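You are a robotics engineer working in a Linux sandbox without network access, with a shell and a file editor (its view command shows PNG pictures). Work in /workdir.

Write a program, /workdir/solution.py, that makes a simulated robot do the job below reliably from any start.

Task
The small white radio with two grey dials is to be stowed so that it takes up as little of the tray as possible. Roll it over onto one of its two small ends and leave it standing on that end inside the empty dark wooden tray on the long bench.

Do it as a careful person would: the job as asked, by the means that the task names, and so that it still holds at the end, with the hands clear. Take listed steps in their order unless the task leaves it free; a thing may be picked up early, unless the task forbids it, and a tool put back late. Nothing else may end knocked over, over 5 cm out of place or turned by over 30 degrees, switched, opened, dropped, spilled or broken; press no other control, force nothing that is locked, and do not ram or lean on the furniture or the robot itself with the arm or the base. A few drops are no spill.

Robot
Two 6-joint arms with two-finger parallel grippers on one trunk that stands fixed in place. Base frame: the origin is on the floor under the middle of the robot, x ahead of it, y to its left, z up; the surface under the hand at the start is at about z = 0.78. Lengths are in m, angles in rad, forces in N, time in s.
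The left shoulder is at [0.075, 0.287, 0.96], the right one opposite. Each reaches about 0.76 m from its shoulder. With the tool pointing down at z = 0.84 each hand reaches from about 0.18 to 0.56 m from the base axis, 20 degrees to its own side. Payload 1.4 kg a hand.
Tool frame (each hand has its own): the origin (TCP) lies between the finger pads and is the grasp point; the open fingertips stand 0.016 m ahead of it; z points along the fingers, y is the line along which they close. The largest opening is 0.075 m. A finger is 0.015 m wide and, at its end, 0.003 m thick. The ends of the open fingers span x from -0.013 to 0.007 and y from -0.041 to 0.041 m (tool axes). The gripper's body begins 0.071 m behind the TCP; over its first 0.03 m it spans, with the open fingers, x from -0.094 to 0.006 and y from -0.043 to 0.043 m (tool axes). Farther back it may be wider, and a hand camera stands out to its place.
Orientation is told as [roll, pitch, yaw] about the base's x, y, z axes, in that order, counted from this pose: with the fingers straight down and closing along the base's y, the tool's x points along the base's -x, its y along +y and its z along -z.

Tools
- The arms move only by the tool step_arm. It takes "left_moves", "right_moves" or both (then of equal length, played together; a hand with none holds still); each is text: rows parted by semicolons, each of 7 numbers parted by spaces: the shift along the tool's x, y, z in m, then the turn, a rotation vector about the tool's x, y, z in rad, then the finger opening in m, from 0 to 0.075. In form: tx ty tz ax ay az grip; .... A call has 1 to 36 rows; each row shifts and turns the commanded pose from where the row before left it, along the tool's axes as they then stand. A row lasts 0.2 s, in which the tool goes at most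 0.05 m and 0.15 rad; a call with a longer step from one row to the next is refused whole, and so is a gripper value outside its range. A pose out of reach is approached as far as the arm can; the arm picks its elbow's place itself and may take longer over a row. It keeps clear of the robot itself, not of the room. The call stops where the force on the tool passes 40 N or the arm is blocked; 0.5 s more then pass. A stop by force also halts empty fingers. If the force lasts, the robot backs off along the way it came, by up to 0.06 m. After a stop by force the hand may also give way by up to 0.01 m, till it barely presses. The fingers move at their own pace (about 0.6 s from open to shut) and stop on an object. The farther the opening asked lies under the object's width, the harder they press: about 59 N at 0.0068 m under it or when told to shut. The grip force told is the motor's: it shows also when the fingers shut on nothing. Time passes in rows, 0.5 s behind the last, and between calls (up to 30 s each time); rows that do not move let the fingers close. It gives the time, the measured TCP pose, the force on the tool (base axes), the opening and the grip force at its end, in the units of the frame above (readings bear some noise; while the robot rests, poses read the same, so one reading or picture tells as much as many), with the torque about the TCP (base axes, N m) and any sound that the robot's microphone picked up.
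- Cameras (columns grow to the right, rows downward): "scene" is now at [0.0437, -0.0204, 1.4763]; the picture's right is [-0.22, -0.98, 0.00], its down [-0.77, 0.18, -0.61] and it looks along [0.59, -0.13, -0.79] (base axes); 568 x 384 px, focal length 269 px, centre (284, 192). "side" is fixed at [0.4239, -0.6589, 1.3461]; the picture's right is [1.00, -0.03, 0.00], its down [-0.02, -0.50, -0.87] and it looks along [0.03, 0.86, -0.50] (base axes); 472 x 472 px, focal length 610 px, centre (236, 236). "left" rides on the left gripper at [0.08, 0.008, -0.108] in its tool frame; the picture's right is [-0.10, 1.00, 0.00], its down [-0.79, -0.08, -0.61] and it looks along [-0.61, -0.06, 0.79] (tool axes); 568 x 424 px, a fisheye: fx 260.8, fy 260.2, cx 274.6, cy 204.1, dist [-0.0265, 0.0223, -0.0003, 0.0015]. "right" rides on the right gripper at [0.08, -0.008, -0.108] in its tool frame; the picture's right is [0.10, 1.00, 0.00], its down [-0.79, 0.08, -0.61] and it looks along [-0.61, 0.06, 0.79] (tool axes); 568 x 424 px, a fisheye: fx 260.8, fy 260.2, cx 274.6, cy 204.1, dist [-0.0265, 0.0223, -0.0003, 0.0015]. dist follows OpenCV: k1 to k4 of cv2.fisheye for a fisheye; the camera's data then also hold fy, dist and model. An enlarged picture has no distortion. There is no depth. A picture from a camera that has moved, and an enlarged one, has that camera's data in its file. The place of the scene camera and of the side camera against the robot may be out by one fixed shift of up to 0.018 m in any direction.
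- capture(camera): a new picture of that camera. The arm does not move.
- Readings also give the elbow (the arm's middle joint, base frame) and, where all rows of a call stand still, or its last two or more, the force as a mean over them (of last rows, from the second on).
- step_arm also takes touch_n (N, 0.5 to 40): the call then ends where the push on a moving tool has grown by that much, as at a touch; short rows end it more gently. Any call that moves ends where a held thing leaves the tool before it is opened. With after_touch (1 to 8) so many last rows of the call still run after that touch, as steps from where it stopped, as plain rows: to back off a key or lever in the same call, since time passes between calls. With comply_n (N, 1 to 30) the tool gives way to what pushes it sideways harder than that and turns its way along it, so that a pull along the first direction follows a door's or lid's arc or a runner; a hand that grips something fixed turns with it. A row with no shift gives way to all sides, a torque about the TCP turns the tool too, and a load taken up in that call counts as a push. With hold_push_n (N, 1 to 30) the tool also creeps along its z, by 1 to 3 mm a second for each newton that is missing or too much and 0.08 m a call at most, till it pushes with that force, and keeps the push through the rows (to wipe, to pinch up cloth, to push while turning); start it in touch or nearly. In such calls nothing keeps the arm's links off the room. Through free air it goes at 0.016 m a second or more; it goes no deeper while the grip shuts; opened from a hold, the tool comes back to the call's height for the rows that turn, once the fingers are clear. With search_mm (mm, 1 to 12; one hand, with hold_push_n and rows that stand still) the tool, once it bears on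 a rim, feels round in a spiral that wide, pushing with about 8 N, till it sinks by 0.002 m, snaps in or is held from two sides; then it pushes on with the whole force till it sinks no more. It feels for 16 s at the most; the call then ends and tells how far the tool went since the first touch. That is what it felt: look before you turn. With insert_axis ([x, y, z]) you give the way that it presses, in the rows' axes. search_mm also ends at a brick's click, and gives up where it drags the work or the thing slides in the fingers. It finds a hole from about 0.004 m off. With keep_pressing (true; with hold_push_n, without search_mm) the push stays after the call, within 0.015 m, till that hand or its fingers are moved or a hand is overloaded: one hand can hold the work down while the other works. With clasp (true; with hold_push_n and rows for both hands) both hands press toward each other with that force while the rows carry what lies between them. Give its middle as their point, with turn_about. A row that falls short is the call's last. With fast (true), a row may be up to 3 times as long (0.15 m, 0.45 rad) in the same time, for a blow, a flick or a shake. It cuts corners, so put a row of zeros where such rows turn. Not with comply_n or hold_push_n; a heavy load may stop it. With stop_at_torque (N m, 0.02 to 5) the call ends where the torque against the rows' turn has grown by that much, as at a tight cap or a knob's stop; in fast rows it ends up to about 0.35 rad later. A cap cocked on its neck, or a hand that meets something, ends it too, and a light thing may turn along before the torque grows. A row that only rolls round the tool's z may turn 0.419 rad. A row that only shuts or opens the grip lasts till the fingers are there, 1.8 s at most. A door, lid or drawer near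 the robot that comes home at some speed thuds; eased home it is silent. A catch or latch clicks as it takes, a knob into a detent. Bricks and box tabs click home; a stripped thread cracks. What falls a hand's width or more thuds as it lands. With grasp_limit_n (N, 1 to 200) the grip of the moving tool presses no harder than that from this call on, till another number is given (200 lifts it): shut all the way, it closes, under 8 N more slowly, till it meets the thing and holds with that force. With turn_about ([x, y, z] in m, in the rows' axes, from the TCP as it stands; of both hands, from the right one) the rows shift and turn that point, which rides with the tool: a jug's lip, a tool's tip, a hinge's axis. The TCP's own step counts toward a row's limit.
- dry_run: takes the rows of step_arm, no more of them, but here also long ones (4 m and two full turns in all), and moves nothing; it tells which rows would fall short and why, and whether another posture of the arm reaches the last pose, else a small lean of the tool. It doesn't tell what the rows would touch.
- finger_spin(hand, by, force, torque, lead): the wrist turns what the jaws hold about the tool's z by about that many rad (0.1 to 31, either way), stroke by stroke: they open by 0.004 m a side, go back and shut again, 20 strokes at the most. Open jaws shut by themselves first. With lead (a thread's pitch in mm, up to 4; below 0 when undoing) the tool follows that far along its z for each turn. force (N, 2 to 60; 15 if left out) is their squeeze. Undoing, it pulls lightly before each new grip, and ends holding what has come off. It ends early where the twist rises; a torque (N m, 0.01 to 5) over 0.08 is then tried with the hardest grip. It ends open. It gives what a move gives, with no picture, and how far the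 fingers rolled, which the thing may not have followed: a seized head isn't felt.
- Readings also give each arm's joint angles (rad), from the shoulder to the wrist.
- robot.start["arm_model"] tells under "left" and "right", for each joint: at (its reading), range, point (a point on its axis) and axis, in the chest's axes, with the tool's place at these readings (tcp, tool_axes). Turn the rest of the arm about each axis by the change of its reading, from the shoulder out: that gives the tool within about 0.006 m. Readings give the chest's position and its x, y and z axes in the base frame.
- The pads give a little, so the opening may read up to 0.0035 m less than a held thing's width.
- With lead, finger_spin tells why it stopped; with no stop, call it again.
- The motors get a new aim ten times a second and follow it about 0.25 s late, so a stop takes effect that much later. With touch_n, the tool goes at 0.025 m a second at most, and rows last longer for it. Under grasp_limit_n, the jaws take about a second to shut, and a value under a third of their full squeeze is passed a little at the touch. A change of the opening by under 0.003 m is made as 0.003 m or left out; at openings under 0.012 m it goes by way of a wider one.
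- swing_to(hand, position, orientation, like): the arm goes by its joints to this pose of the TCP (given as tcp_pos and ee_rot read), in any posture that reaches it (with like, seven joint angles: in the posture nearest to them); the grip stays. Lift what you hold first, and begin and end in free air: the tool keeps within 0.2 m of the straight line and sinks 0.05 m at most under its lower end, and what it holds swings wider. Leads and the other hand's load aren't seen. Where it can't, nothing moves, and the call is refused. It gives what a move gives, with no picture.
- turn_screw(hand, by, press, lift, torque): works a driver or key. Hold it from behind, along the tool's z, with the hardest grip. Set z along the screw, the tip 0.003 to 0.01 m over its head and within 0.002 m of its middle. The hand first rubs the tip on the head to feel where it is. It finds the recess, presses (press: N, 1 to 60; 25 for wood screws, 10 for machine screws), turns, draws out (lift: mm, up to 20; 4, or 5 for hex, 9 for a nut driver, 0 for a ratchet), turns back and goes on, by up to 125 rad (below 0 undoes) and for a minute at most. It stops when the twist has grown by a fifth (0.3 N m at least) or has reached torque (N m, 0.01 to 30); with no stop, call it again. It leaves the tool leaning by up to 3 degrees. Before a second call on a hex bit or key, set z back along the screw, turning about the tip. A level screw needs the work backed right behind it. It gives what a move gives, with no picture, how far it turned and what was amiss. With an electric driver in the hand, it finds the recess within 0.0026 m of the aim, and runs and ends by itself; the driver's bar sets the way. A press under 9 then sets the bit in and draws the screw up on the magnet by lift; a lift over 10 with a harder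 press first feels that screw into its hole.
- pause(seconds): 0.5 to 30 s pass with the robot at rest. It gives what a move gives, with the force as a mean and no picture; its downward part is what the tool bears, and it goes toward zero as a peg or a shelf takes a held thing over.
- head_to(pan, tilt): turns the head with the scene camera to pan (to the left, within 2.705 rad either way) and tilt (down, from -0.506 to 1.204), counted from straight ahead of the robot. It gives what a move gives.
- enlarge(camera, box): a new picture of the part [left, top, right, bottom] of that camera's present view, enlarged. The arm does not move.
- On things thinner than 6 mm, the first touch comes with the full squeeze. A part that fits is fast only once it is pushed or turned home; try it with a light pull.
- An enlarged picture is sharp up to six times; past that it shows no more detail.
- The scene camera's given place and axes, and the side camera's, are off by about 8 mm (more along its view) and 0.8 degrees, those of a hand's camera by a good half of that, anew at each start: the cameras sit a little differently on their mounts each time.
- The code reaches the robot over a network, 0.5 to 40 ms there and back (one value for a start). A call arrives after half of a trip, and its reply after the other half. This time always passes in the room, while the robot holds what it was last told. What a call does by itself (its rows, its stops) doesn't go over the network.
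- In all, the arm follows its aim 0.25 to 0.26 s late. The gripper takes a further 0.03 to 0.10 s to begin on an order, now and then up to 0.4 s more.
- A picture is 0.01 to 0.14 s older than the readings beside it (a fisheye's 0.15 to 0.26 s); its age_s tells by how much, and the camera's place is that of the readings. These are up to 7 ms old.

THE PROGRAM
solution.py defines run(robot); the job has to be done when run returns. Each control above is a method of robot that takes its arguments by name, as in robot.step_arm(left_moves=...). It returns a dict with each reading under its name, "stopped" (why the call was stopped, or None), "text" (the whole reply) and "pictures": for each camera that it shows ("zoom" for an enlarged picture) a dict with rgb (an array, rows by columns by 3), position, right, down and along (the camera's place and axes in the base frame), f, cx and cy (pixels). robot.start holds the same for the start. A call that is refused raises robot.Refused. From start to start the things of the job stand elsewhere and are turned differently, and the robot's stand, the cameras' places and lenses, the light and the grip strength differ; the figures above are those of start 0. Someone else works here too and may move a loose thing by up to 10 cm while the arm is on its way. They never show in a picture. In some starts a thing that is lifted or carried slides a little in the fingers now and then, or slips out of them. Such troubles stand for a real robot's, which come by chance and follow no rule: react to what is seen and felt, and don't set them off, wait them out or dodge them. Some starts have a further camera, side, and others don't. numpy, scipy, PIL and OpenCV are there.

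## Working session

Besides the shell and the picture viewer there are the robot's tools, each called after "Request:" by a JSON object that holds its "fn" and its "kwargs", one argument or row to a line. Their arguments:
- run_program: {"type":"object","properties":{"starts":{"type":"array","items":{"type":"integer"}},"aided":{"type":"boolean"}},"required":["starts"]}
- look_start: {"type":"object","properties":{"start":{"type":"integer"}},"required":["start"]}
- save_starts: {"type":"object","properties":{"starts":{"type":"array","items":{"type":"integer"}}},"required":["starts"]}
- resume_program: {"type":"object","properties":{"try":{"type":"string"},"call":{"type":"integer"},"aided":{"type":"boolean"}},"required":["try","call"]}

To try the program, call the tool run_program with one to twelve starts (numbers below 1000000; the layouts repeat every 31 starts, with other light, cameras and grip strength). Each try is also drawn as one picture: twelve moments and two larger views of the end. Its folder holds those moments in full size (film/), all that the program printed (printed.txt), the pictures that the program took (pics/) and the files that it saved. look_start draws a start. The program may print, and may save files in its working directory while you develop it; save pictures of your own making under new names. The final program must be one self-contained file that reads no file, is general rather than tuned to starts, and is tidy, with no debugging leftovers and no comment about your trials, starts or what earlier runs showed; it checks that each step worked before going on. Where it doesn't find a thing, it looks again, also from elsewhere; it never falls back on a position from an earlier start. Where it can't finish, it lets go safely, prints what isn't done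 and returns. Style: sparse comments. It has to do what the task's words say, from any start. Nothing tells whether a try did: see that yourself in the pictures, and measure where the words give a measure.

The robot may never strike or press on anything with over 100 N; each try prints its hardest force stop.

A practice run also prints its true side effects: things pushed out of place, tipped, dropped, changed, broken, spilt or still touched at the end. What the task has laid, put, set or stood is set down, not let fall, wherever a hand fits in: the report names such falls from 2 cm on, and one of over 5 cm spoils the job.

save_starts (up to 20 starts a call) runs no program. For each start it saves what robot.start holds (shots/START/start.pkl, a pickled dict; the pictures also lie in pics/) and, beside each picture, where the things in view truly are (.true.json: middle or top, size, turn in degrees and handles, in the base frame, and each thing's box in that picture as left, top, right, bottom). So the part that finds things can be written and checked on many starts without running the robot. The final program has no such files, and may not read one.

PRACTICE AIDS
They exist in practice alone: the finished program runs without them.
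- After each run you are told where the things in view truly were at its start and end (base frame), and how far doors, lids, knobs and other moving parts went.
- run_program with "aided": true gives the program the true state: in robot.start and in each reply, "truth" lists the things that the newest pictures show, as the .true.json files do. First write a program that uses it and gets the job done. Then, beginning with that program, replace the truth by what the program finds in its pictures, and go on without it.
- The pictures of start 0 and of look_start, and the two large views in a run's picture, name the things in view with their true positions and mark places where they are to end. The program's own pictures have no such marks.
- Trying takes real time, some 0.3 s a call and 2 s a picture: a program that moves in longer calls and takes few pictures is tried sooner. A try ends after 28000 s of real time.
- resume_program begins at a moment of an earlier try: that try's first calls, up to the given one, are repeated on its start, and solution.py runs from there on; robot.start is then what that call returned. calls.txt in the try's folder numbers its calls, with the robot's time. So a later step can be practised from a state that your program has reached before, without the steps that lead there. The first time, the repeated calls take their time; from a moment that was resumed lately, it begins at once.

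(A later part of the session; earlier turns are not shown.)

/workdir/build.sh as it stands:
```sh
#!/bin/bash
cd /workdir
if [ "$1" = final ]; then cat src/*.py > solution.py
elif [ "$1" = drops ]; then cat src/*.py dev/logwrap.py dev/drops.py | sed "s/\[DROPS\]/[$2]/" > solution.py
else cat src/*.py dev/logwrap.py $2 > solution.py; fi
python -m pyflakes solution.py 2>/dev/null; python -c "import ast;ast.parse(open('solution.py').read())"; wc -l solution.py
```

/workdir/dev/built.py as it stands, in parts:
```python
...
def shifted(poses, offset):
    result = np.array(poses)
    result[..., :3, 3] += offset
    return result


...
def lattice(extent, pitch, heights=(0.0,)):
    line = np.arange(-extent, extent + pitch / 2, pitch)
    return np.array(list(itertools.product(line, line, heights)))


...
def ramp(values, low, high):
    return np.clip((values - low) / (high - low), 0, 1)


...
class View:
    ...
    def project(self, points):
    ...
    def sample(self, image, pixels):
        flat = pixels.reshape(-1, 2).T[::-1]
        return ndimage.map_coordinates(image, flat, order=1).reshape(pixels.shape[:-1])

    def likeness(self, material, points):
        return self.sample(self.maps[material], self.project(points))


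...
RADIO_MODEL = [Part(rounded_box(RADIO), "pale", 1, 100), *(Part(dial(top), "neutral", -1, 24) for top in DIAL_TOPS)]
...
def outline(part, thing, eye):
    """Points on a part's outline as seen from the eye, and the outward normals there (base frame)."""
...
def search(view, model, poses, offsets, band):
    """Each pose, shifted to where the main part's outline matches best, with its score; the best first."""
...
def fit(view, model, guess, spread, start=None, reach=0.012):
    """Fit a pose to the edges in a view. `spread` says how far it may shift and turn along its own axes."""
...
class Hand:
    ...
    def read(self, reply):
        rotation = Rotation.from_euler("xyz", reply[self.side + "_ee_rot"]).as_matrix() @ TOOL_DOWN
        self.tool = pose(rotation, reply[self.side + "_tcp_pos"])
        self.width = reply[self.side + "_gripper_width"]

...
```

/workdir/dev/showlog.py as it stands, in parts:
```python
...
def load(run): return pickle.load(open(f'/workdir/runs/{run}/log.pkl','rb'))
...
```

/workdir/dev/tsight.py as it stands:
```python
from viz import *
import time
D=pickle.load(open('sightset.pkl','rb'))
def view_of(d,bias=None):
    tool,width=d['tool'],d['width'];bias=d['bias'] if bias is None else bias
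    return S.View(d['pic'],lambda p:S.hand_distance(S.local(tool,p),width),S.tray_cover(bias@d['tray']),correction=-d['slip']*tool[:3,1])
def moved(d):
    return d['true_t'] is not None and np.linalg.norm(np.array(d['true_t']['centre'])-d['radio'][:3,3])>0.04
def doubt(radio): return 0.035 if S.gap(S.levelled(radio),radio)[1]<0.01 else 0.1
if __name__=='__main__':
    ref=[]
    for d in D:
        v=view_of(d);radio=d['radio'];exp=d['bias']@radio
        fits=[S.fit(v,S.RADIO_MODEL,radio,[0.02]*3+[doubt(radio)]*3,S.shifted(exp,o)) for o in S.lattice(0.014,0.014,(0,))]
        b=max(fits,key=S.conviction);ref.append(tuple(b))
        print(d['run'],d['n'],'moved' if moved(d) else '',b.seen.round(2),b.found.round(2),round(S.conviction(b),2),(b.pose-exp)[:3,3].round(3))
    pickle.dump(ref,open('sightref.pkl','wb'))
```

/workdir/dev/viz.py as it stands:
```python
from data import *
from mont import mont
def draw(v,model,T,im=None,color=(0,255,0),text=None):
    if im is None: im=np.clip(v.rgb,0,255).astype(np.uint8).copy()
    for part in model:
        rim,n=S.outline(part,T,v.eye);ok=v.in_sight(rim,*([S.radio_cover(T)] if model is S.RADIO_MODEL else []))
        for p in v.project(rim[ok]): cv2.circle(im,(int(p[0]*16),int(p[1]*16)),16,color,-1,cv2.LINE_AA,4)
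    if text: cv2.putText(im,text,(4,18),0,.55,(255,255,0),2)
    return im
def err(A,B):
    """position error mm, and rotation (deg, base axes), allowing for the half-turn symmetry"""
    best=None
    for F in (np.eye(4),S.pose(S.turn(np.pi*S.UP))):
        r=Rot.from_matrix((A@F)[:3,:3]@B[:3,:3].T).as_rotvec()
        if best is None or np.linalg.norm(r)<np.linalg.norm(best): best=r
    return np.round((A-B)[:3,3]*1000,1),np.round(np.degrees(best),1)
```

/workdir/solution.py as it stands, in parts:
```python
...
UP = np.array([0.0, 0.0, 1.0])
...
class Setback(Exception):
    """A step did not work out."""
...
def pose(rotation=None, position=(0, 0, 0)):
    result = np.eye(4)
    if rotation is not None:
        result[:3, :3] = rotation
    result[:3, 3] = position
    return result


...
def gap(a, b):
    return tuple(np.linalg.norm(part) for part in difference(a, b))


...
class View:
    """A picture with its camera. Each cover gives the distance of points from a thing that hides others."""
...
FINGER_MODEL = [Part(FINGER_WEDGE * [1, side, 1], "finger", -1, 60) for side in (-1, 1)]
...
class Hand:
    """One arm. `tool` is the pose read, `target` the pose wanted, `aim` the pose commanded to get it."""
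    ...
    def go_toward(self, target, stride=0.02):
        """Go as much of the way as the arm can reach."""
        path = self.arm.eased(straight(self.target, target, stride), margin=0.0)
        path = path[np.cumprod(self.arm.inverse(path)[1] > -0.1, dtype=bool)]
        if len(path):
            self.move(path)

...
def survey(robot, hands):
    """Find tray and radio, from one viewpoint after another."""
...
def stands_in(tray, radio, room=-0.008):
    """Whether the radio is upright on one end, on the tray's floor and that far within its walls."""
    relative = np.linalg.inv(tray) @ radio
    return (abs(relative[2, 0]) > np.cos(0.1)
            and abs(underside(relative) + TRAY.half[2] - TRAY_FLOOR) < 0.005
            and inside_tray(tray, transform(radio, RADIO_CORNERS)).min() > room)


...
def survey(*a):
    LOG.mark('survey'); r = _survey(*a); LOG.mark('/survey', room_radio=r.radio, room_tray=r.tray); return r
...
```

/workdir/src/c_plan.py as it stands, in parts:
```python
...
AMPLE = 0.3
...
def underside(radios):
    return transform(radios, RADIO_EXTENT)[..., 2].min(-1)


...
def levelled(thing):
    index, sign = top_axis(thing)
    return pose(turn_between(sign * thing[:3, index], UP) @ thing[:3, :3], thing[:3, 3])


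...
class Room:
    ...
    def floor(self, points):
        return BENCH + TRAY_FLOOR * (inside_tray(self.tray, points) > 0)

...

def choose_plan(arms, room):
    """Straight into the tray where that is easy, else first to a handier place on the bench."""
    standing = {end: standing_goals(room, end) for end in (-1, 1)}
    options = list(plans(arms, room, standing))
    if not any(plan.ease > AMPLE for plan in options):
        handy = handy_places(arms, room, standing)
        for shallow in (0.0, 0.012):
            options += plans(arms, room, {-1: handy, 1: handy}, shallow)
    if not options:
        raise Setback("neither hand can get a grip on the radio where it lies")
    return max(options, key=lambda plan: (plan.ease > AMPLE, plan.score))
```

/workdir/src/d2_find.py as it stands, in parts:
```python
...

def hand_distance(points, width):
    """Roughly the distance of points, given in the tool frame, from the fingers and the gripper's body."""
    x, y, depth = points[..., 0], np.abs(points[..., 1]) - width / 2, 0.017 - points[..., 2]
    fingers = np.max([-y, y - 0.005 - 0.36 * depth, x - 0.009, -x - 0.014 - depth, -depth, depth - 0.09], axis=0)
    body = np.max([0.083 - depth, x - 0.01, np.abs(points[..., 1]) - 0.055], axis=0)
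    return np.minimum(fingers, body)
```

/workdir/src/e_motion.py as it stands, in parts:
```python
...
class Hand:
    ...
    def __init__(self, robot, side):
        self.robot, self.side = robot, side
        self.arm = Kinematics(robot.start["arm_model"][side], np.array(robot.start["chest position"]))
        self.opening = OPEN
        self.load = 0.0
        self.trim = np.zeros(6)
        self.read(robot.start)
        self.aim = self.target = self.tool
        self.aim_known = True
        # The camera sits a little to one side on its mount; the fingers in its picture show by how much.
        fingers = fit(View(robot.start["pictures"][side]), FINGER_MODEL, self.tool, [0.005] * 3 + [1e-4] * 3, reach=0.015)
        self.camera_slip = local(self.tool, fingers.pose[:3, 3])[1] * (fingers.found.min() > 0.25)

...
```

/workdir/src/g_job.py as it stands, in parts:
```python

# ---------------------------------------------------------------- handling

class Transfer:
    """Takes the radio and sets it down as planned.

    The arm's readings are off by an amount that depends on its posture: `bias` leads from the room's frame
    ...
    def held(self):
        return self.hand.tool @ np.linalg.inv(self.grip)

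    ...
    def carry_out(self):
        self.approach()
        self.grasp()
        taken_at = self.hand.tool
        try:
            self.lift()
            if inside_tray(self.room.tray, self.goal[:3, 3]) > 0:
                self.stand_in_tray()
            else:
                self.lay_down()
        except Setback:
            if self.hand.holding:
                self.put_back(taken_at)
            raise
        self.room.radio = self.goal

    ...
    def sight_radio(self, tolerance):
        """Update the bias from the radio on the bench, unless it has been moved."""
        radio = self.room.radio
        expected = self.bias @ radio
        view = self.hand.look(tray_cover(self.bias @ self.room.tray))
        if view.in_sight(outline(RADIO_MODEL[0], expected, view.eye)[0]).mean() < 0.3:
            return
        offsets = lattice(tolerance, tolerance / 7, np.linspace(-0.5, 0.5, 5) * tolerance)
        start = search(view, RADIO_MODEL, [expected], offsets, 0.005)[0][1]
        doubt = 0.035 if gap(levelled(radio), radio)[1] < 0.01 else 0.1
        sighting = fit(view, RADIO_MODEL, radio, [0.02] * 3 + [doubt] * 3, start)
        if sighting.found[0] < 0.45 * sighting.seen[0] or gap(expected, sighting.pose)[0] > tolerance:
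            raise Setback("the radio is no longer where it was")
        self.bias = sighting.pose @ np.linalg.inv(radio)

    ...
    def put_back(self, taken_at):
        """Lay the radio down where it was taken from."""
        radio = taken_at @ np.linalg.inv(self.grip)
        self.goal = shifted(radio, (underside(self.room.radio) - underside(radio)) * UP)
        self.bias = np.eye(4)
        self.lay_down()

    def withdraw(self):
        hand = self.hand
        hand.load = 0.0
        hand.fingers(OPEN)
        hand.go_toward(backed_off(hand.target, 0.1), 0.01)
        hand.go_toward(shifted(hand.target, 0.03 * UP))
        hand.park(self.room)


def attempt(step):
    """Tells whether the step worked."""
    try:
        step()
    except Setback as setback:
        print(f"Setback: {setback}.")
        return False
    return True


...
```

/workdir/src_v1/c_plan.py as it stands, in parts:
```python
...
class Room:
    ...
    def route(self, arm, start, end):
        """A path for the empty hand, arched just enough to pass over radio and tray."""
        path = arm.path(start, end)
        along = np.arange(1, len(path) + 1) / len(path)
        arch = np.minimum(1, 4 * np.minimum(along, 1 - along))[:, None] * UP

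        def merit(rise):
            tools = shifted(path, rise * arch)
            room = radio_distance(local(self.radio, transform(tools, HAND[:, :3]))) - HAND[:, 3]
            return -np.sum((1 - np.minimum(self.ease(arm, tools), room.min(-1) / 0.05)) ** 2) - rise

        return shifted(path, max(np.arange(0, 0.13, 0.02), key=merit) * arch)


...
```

View /workdir/pics/a.png

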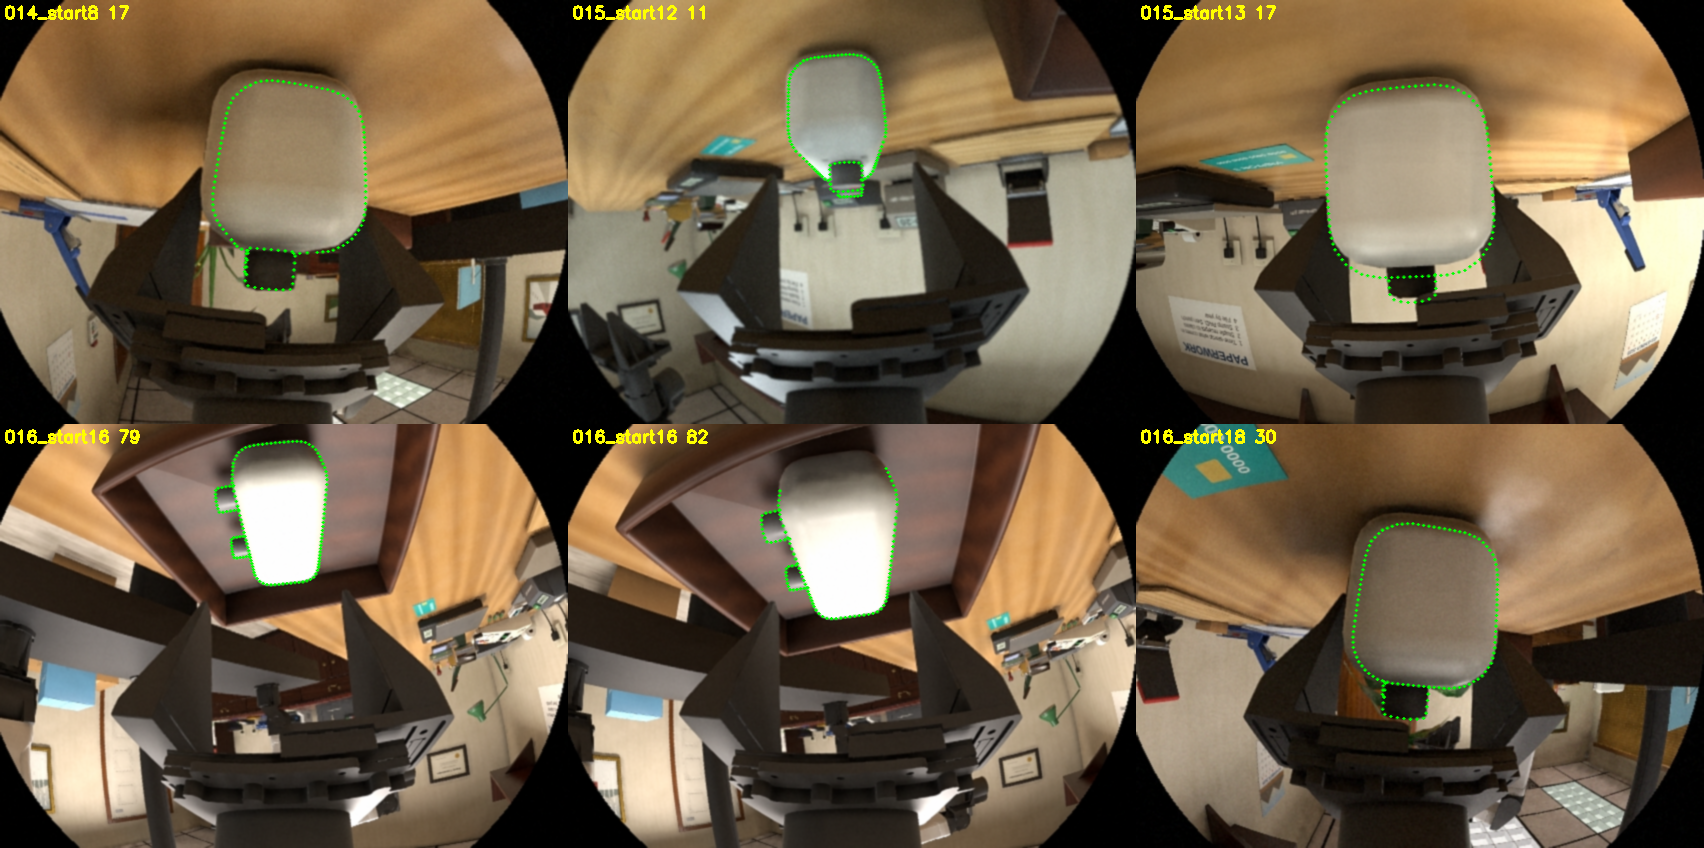

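```bash
cd /workdir/dev; cat > t22.py <<'E'
from tsight import *
from S import *
ref=pickle.load(open('sightref.pkl','rb'))
def search2(view, model, poses, offsets, band):
    part = model[0]._replace(samples=48)
    found = []
    for thing in poses:
        rim, normals = outline(part, thing, view.eye)
        pi=view.project(rim - band * normals + offsets[:, None]);po=view.project(rim + band * normals + offsets[:, None])
        inner = view.sample(view.maps[part.material],pi)
        outer = view.sample(view.maps[part.material],po)
        contrast=ramp(part.brightness*(view.sample(view.maps['light'],pi)-view.sample(view.maps['light'],po)),0.1,0.35)
        core = view.likeness(part.material, (rim[::3] + rim.mean(0)) / 2 + offsets[:, None])
        scores = (inner * (1 - 0.7 * outer*(1-contrast))).mean(-1) * (0.7 + 0.3 * core.mean(-1))
        found.append((scores.max(), shifted(thing, offsets[np.argmax(scores)])))
    return sorted(found, key=lambda match: -match[0])
def A(v,radio,exp,tol,srch=search):
    offsets = lattice(tol, tol / 7, np.linspace(-0.5, 0.5, 5) * tol)
    return fit(v,RADIO_MODEL,radio,[0.02]*3+[doubt(radio)]*3,srch(v,RADIO_MODEL,[exp],offsets,0.005)[0][1])
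def B(*a): return A(*a,srch=search2)
def C(v,radio,exp,tol):
    return max([B(v,radio,exp,tol),fit(v,RADIO_MODEL,radio,[0.02]*3+[doubt(radio)]*3,exp)],key=conviction)
def E(v,radio,exp,tol):
    starts=shifted(np.array([exp]*9),lattice(tol*2/3,tol*2/3))
    offsets=lattice(tol/3,tol/6,np.linspace(-0.5,0.5,5)*tol)
    st=[exp]+[s for _,s in search2(v,RADIO_MODEL,starts,offsets,0.005)[:3]]
    return max([fit(v,RADIO_MODEL,radio,[0.02]*3+[doubt(radio)]*3,s) for s in st],key=conviction)
rng=np.random.default_rng(int(sys.argv[1]));res={f.__name__:[] for f in(A,B,C,E)};T={k:0 for k in res}
for d,r in zip(D,ref):
    if moved(d): continue
    first=np.allclose(d['bias'],np.eye(4));tol=0.045 if first else 0.015
    off=rng.uniform(-1,1,3)*([0.027,0.027,0.015] if first else [0.006]*3)
    exp=shifted(d['bias']@d['radio'],r[0][:3,3]-(d['bias']@d['radio'])[:3,3]+off)
    radio=shifted(d['radio'],off*first)
    v=view_of(d)
    row=[]
    for f in(A,B,C,E):
        t=time.time();s=f(v,radio,exp,tol);T[f.__name__]+=time.time()-t
        e=np.linalg.norm((s.pose-r[0])[:3,3]);res[f.__name__].append((e,s.found[0]/max(s.seen[0],.01)));row.append((round(e*1000,1),round(s.found[0]/max(s.seen[0],.01),2)))
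    if max(x[0] for x in row)>5: print(d['run'],d['n'],first,row)
for k,v in res.items():
    v=np.array(v);print(k,(v[:,0]>0.005).sum(),(v[:,0]>0.01).sum(),v[:,1].min().round(2),round(T[k]/len(v),2))
E
(python t22.py 1 > o1.txt & python t22.py 2 > o2.txt; wait); cat o1.txt o2.txt | sed 's/np.float64//g'
```

```text
016_start16 79 True [((17.4), (0.6)), ((17.4), (0.6)), ((17.4), (0.6)), ((0.0), (0.72))]
016_start16 92 True [((17.5), (0.6)), ((17.5), (0.6)), ((17.5), (0.6)), ((17.3), (0.61))]
016_start16 108 True [((15.3), (0.62)), ((15.4), (0.65)), ((15.4), (0.65)), ((0.0), (0.72))]
016_start16 121 True [((16.7), (0.65)), ((17.4), (0.57)), ((17.4), (0.57)), ((0.1), (0.72))]
016_start16 124 False [((19.6), (0.55)), ((19.6), (0.56)), ((0.0), (0.9)), ((0.0), (0.9))]
016_start16 137 True [((67.5), (0.42)), ((17.1), (0.58)), ((0.0), (0.71)), ((0.0), (0.71))]
016_start16 141 False [((20.7), (0.5)), ((20.7), (0.5)), ((0.0), (0.9)), ((0.0), (0.9))]
A 7 7 0.42 0.05
B 7 7 0.47 0.05
C 4 4 0.47 0.08
E 1 1 0.47 0.15
015_start9 62 True [((0.0), (0.93)), ((14.8), (0.65)), ((14.8), (0.65)), ((0.0), (0.93))]
016_start16 79 True [((17.5), (0.6)), ((17.5), (0.6)), ((0.1), (0.73)), ((0.1), (0.73))]
016_start16 92 True [((17.1), (0.58)), ((17.1), (0.58)), ((0.1), (0.72)), ((0.1), (0.72))]
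016_start16 95 False [((20.0), (0.52)), ((20.0), (0.52)), ((0.0), (0.9)), ((0.0), (0.9))]
016_start16 108 True [((15.4), (0.64)), ((15.4), (0.64)), ((15.4), (0.64)), ((0.0), (0.72))]
016_start16 121 True [((17.0), (0.56)), ((16.9), (0.55)), ((16.9), (0.55)), ((17.0), (0.56))]
016_start16 137 True [((17.2), (0.59)), ((17.2), (0.59)), ((17.2), (0.59)), ((17.2), (0.59))]
A 6 6 0.46 0.05
B 7 7 0.46 0.05
C 4 4 0.47 0.09
E 2 2 0.48 0.16
```

```bash
cd /workdir/dev; python - <<'E'
s=open('t22.py').read()
s=s.replace("rng=np","""def F(v,radio,exp,tol):
    return max([fit(v,RADIO_MODEL,radio,[0.02]*3+[doubt(radio)]*3,shifted(exp,o)) for o in lattice(tol*2/3,tol/3)],key=conviction)
def G(v,radio,exp,tol):
    offsets = lattice(tol, tol / 7, np.linspace(-0.5, 0.5, 5) * tol)
    starts=[search(v,RADIO_MODEL,[exp],offsets,0.005)[0][1]]
    starts+=[shifted(starts[0],o) for o in lattice(0.012,0.012)]+[exp]
    return max([fit(v,RADIO_MODEL,radio,[0.02]*3+[doubt(radio)]*3,s) for s in starts],key=conviction)
rng=np""").replace("(A,B,C,E)","(F,G)")
open('t23.py','w').write(s)
E
(python t23.py 1 > o1.txt & python t23.py 2 > o2.txt; wait); cat o1.txt o2.txt | sed 's/np.float64//g'
```

```text
016_start16 79 True [((5.7), (0.74)), ((0.0), (0.72))]
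F 1 0 0.48 0.98
G 0 0 0.48 0.44
016_start16 92 True [((5.5), (0.74)), ((0.1), (0.72))]
F 1 0 0.47 0.95
G 0 0 0.47 0.43
```

```bash
cd /workdir; python - <<'E'
import re
def sub(f,a,b):
    s=open(f).read(); assert s.count(a)==1,(f,a,s.count(a)); open(f,'w').write(s.replace(a,b))
sub('src/d2_find.py','''def hand_distance(''','''def radio_near(view, radio, expected, tolerance):
    """The best fit for a radio that should appear within the tolerance of the expected pose."""
    offsets = lattice(tolerance, tolerance / 7, np.linspace(-0.5, 0.5, 5) * tolerance)
    match = search(view, RADIO_MODEL, [expected], offsets, 0.005)[0][1]
    starts = [expected, *(shifted(match, offset) for offset in lattice(0.012, 0.012))]
    doubt = 0.035 if gap(levelled(radio), radio)[1] < 0.01 else 0.1
    return max((fit(view, RADIO_MODEL, radio, [0.02] * 3 + [doubt] * 3, start) for start in starts), key=conviction)


def hand_distance(''')
sub('src/g_job.py','''        offsets = lattice(tolerance, tolerance / 7, np.linspace(-0.5, 0.5, 5) * tolerance)
        start = search(view, RADIO_MODEL, [expected], offsets, 0.005)[0][1]
        doubt = 0.035 if gap(levelled(radio), radio)[1] < 0.01 else 0.1
        sighting = fit(view, RADIO_MODEL, radio, [0.02] * 3 + [doubt] * 3, start)
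        if sighting.found[0] < 0.45 *''','''        sighting = radio_near(view, radio, expected, tolerance)
        if sighting.found[0] < 0.37 *''')
sub('src/c_plan.py','''def choose_plan(arms, room):
    """Straight into the tray where that is easy, else first to a handier place on the bench."""
''','''def choose_plan(arms, room, failed_grasps):
    """Straight into the tray where that is easy, else first to a handier place on the bench."""
    def merit(plan):
        repeats = sum(np.all(np.less(gap(room.radio @ plan.grip, grasp), (0.025, 0.2))) for grasp in failed_grasps)
        return plan.ease > AMPLE, plan.score - 0.3 * repeats ** 2

''')
sub('src/c_plan.py','''key=lambda plan: (plan.ease > AMPLE, plan.score))''','key=merit)')
sub('src/g_job.py','''            if self.hand.holding:
                self.put_back(taken_at)
            raise
''','''            if self.hand.holding and not attempt(self.put_back, taken_at):
                self.let_down()
            raise
''')
sub('src/g_job.py','''    def withdraw(self):
''','''    def let_down(self):
        """Lower the radio on the spot, so that it does not fall when the fingers open."""
        hand = self.hand
        if hand.holding:
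            hand.go_toward(shifted(hand.target, (self.room.floor(self.held[:3, 3]) - underside(self.held)) * UP), 0.004)

    def withdraw(self):
''')
s=open('src/g_job.py').read()
s=s[:s.index('def attempt(')]+'''def attempt(step, *arguments):
    """Tells whether the step worked."""
    try:
        step(*arguments)
    except Setback as setback:
        print(f"Setback: {setback}.")
        return False
    return True


def run(robot):
    hands = {side: Hand(robot, side) for side in ("left", "right")}
    arms = {side: hand.arm for side, hand in hands.items()}
    failed_grasps, set_down = [], True
    try:
        for transfers_left in range(TRANSFERS, -1, -1):
            standing = False
            room = survey(robot, hands)
            standing = stands_in(room.tray, room.radio)
            if standing and set_down:
                print("Done: the radio stands on its end inside the tray.")
                return
            if not transfers_left:
                raise Setback("too many attempts have failed")
            plan = choose_plan(arms, room, failed_grasps)
            grasp, transfer = room.radio @ plan.grip, Transfer(hands[plan.side], room, plan)
            set_down = attempt(transfer.carry_out)
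            if not set_down:
                failed_grasps.append(grasp)
            if not attempt(transfer.withdraw):
                attempt(transfer.withdraw)
    except (Setback, robot.Refused) as reason:
        state = "stands in the tray but was not set down by hand" if standing else "was not seen standing in the tray"
        print(f"Not done: the radio {state}, because {reason}.")
'''
s=s.replace('''# ---------------------------------------------------------------- handling
''','''# ---------------------------------------------------------------- handling

TRANSFERS = 10

''')
open('src/g_job.py','w').write(s)
E
./build.sh final; awk 'length>120{print FILENAME": "FNR": "length}' solution.py
```

```text
1216 solution.py
solution.py: 776: 122
```

```bash
cd /workdir; python - <<'E'
def sub(f,a,b):
    s=open(f).read(); assert s.count(a)==1,(f,a,s.count(a)); open(f,'w').write(s.replace(a,b))
sub('src/c_plan.py','0.3 * repeats ** 2','0.1 * repeats ** 2')
sub('src/e_motion.py','''        fingers = fit(View(robot.start["pictures"][side]), FINGER_MODEL, self.tool, [0.005] * 3 + [1e-4] * 3, reach=0.015)
''','''        view = View(robot.start["pictures"][side])
        fingers = fit(view, FINGER_MODEL, self.tool, [0.005] * 3 + [1e-4] * 3, reach=0.015)
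''')
E
./build.sh final; awk 'length>120{print FILENAME": "FNR": "length}' solution.py
```

```text
1217 solution.py
```

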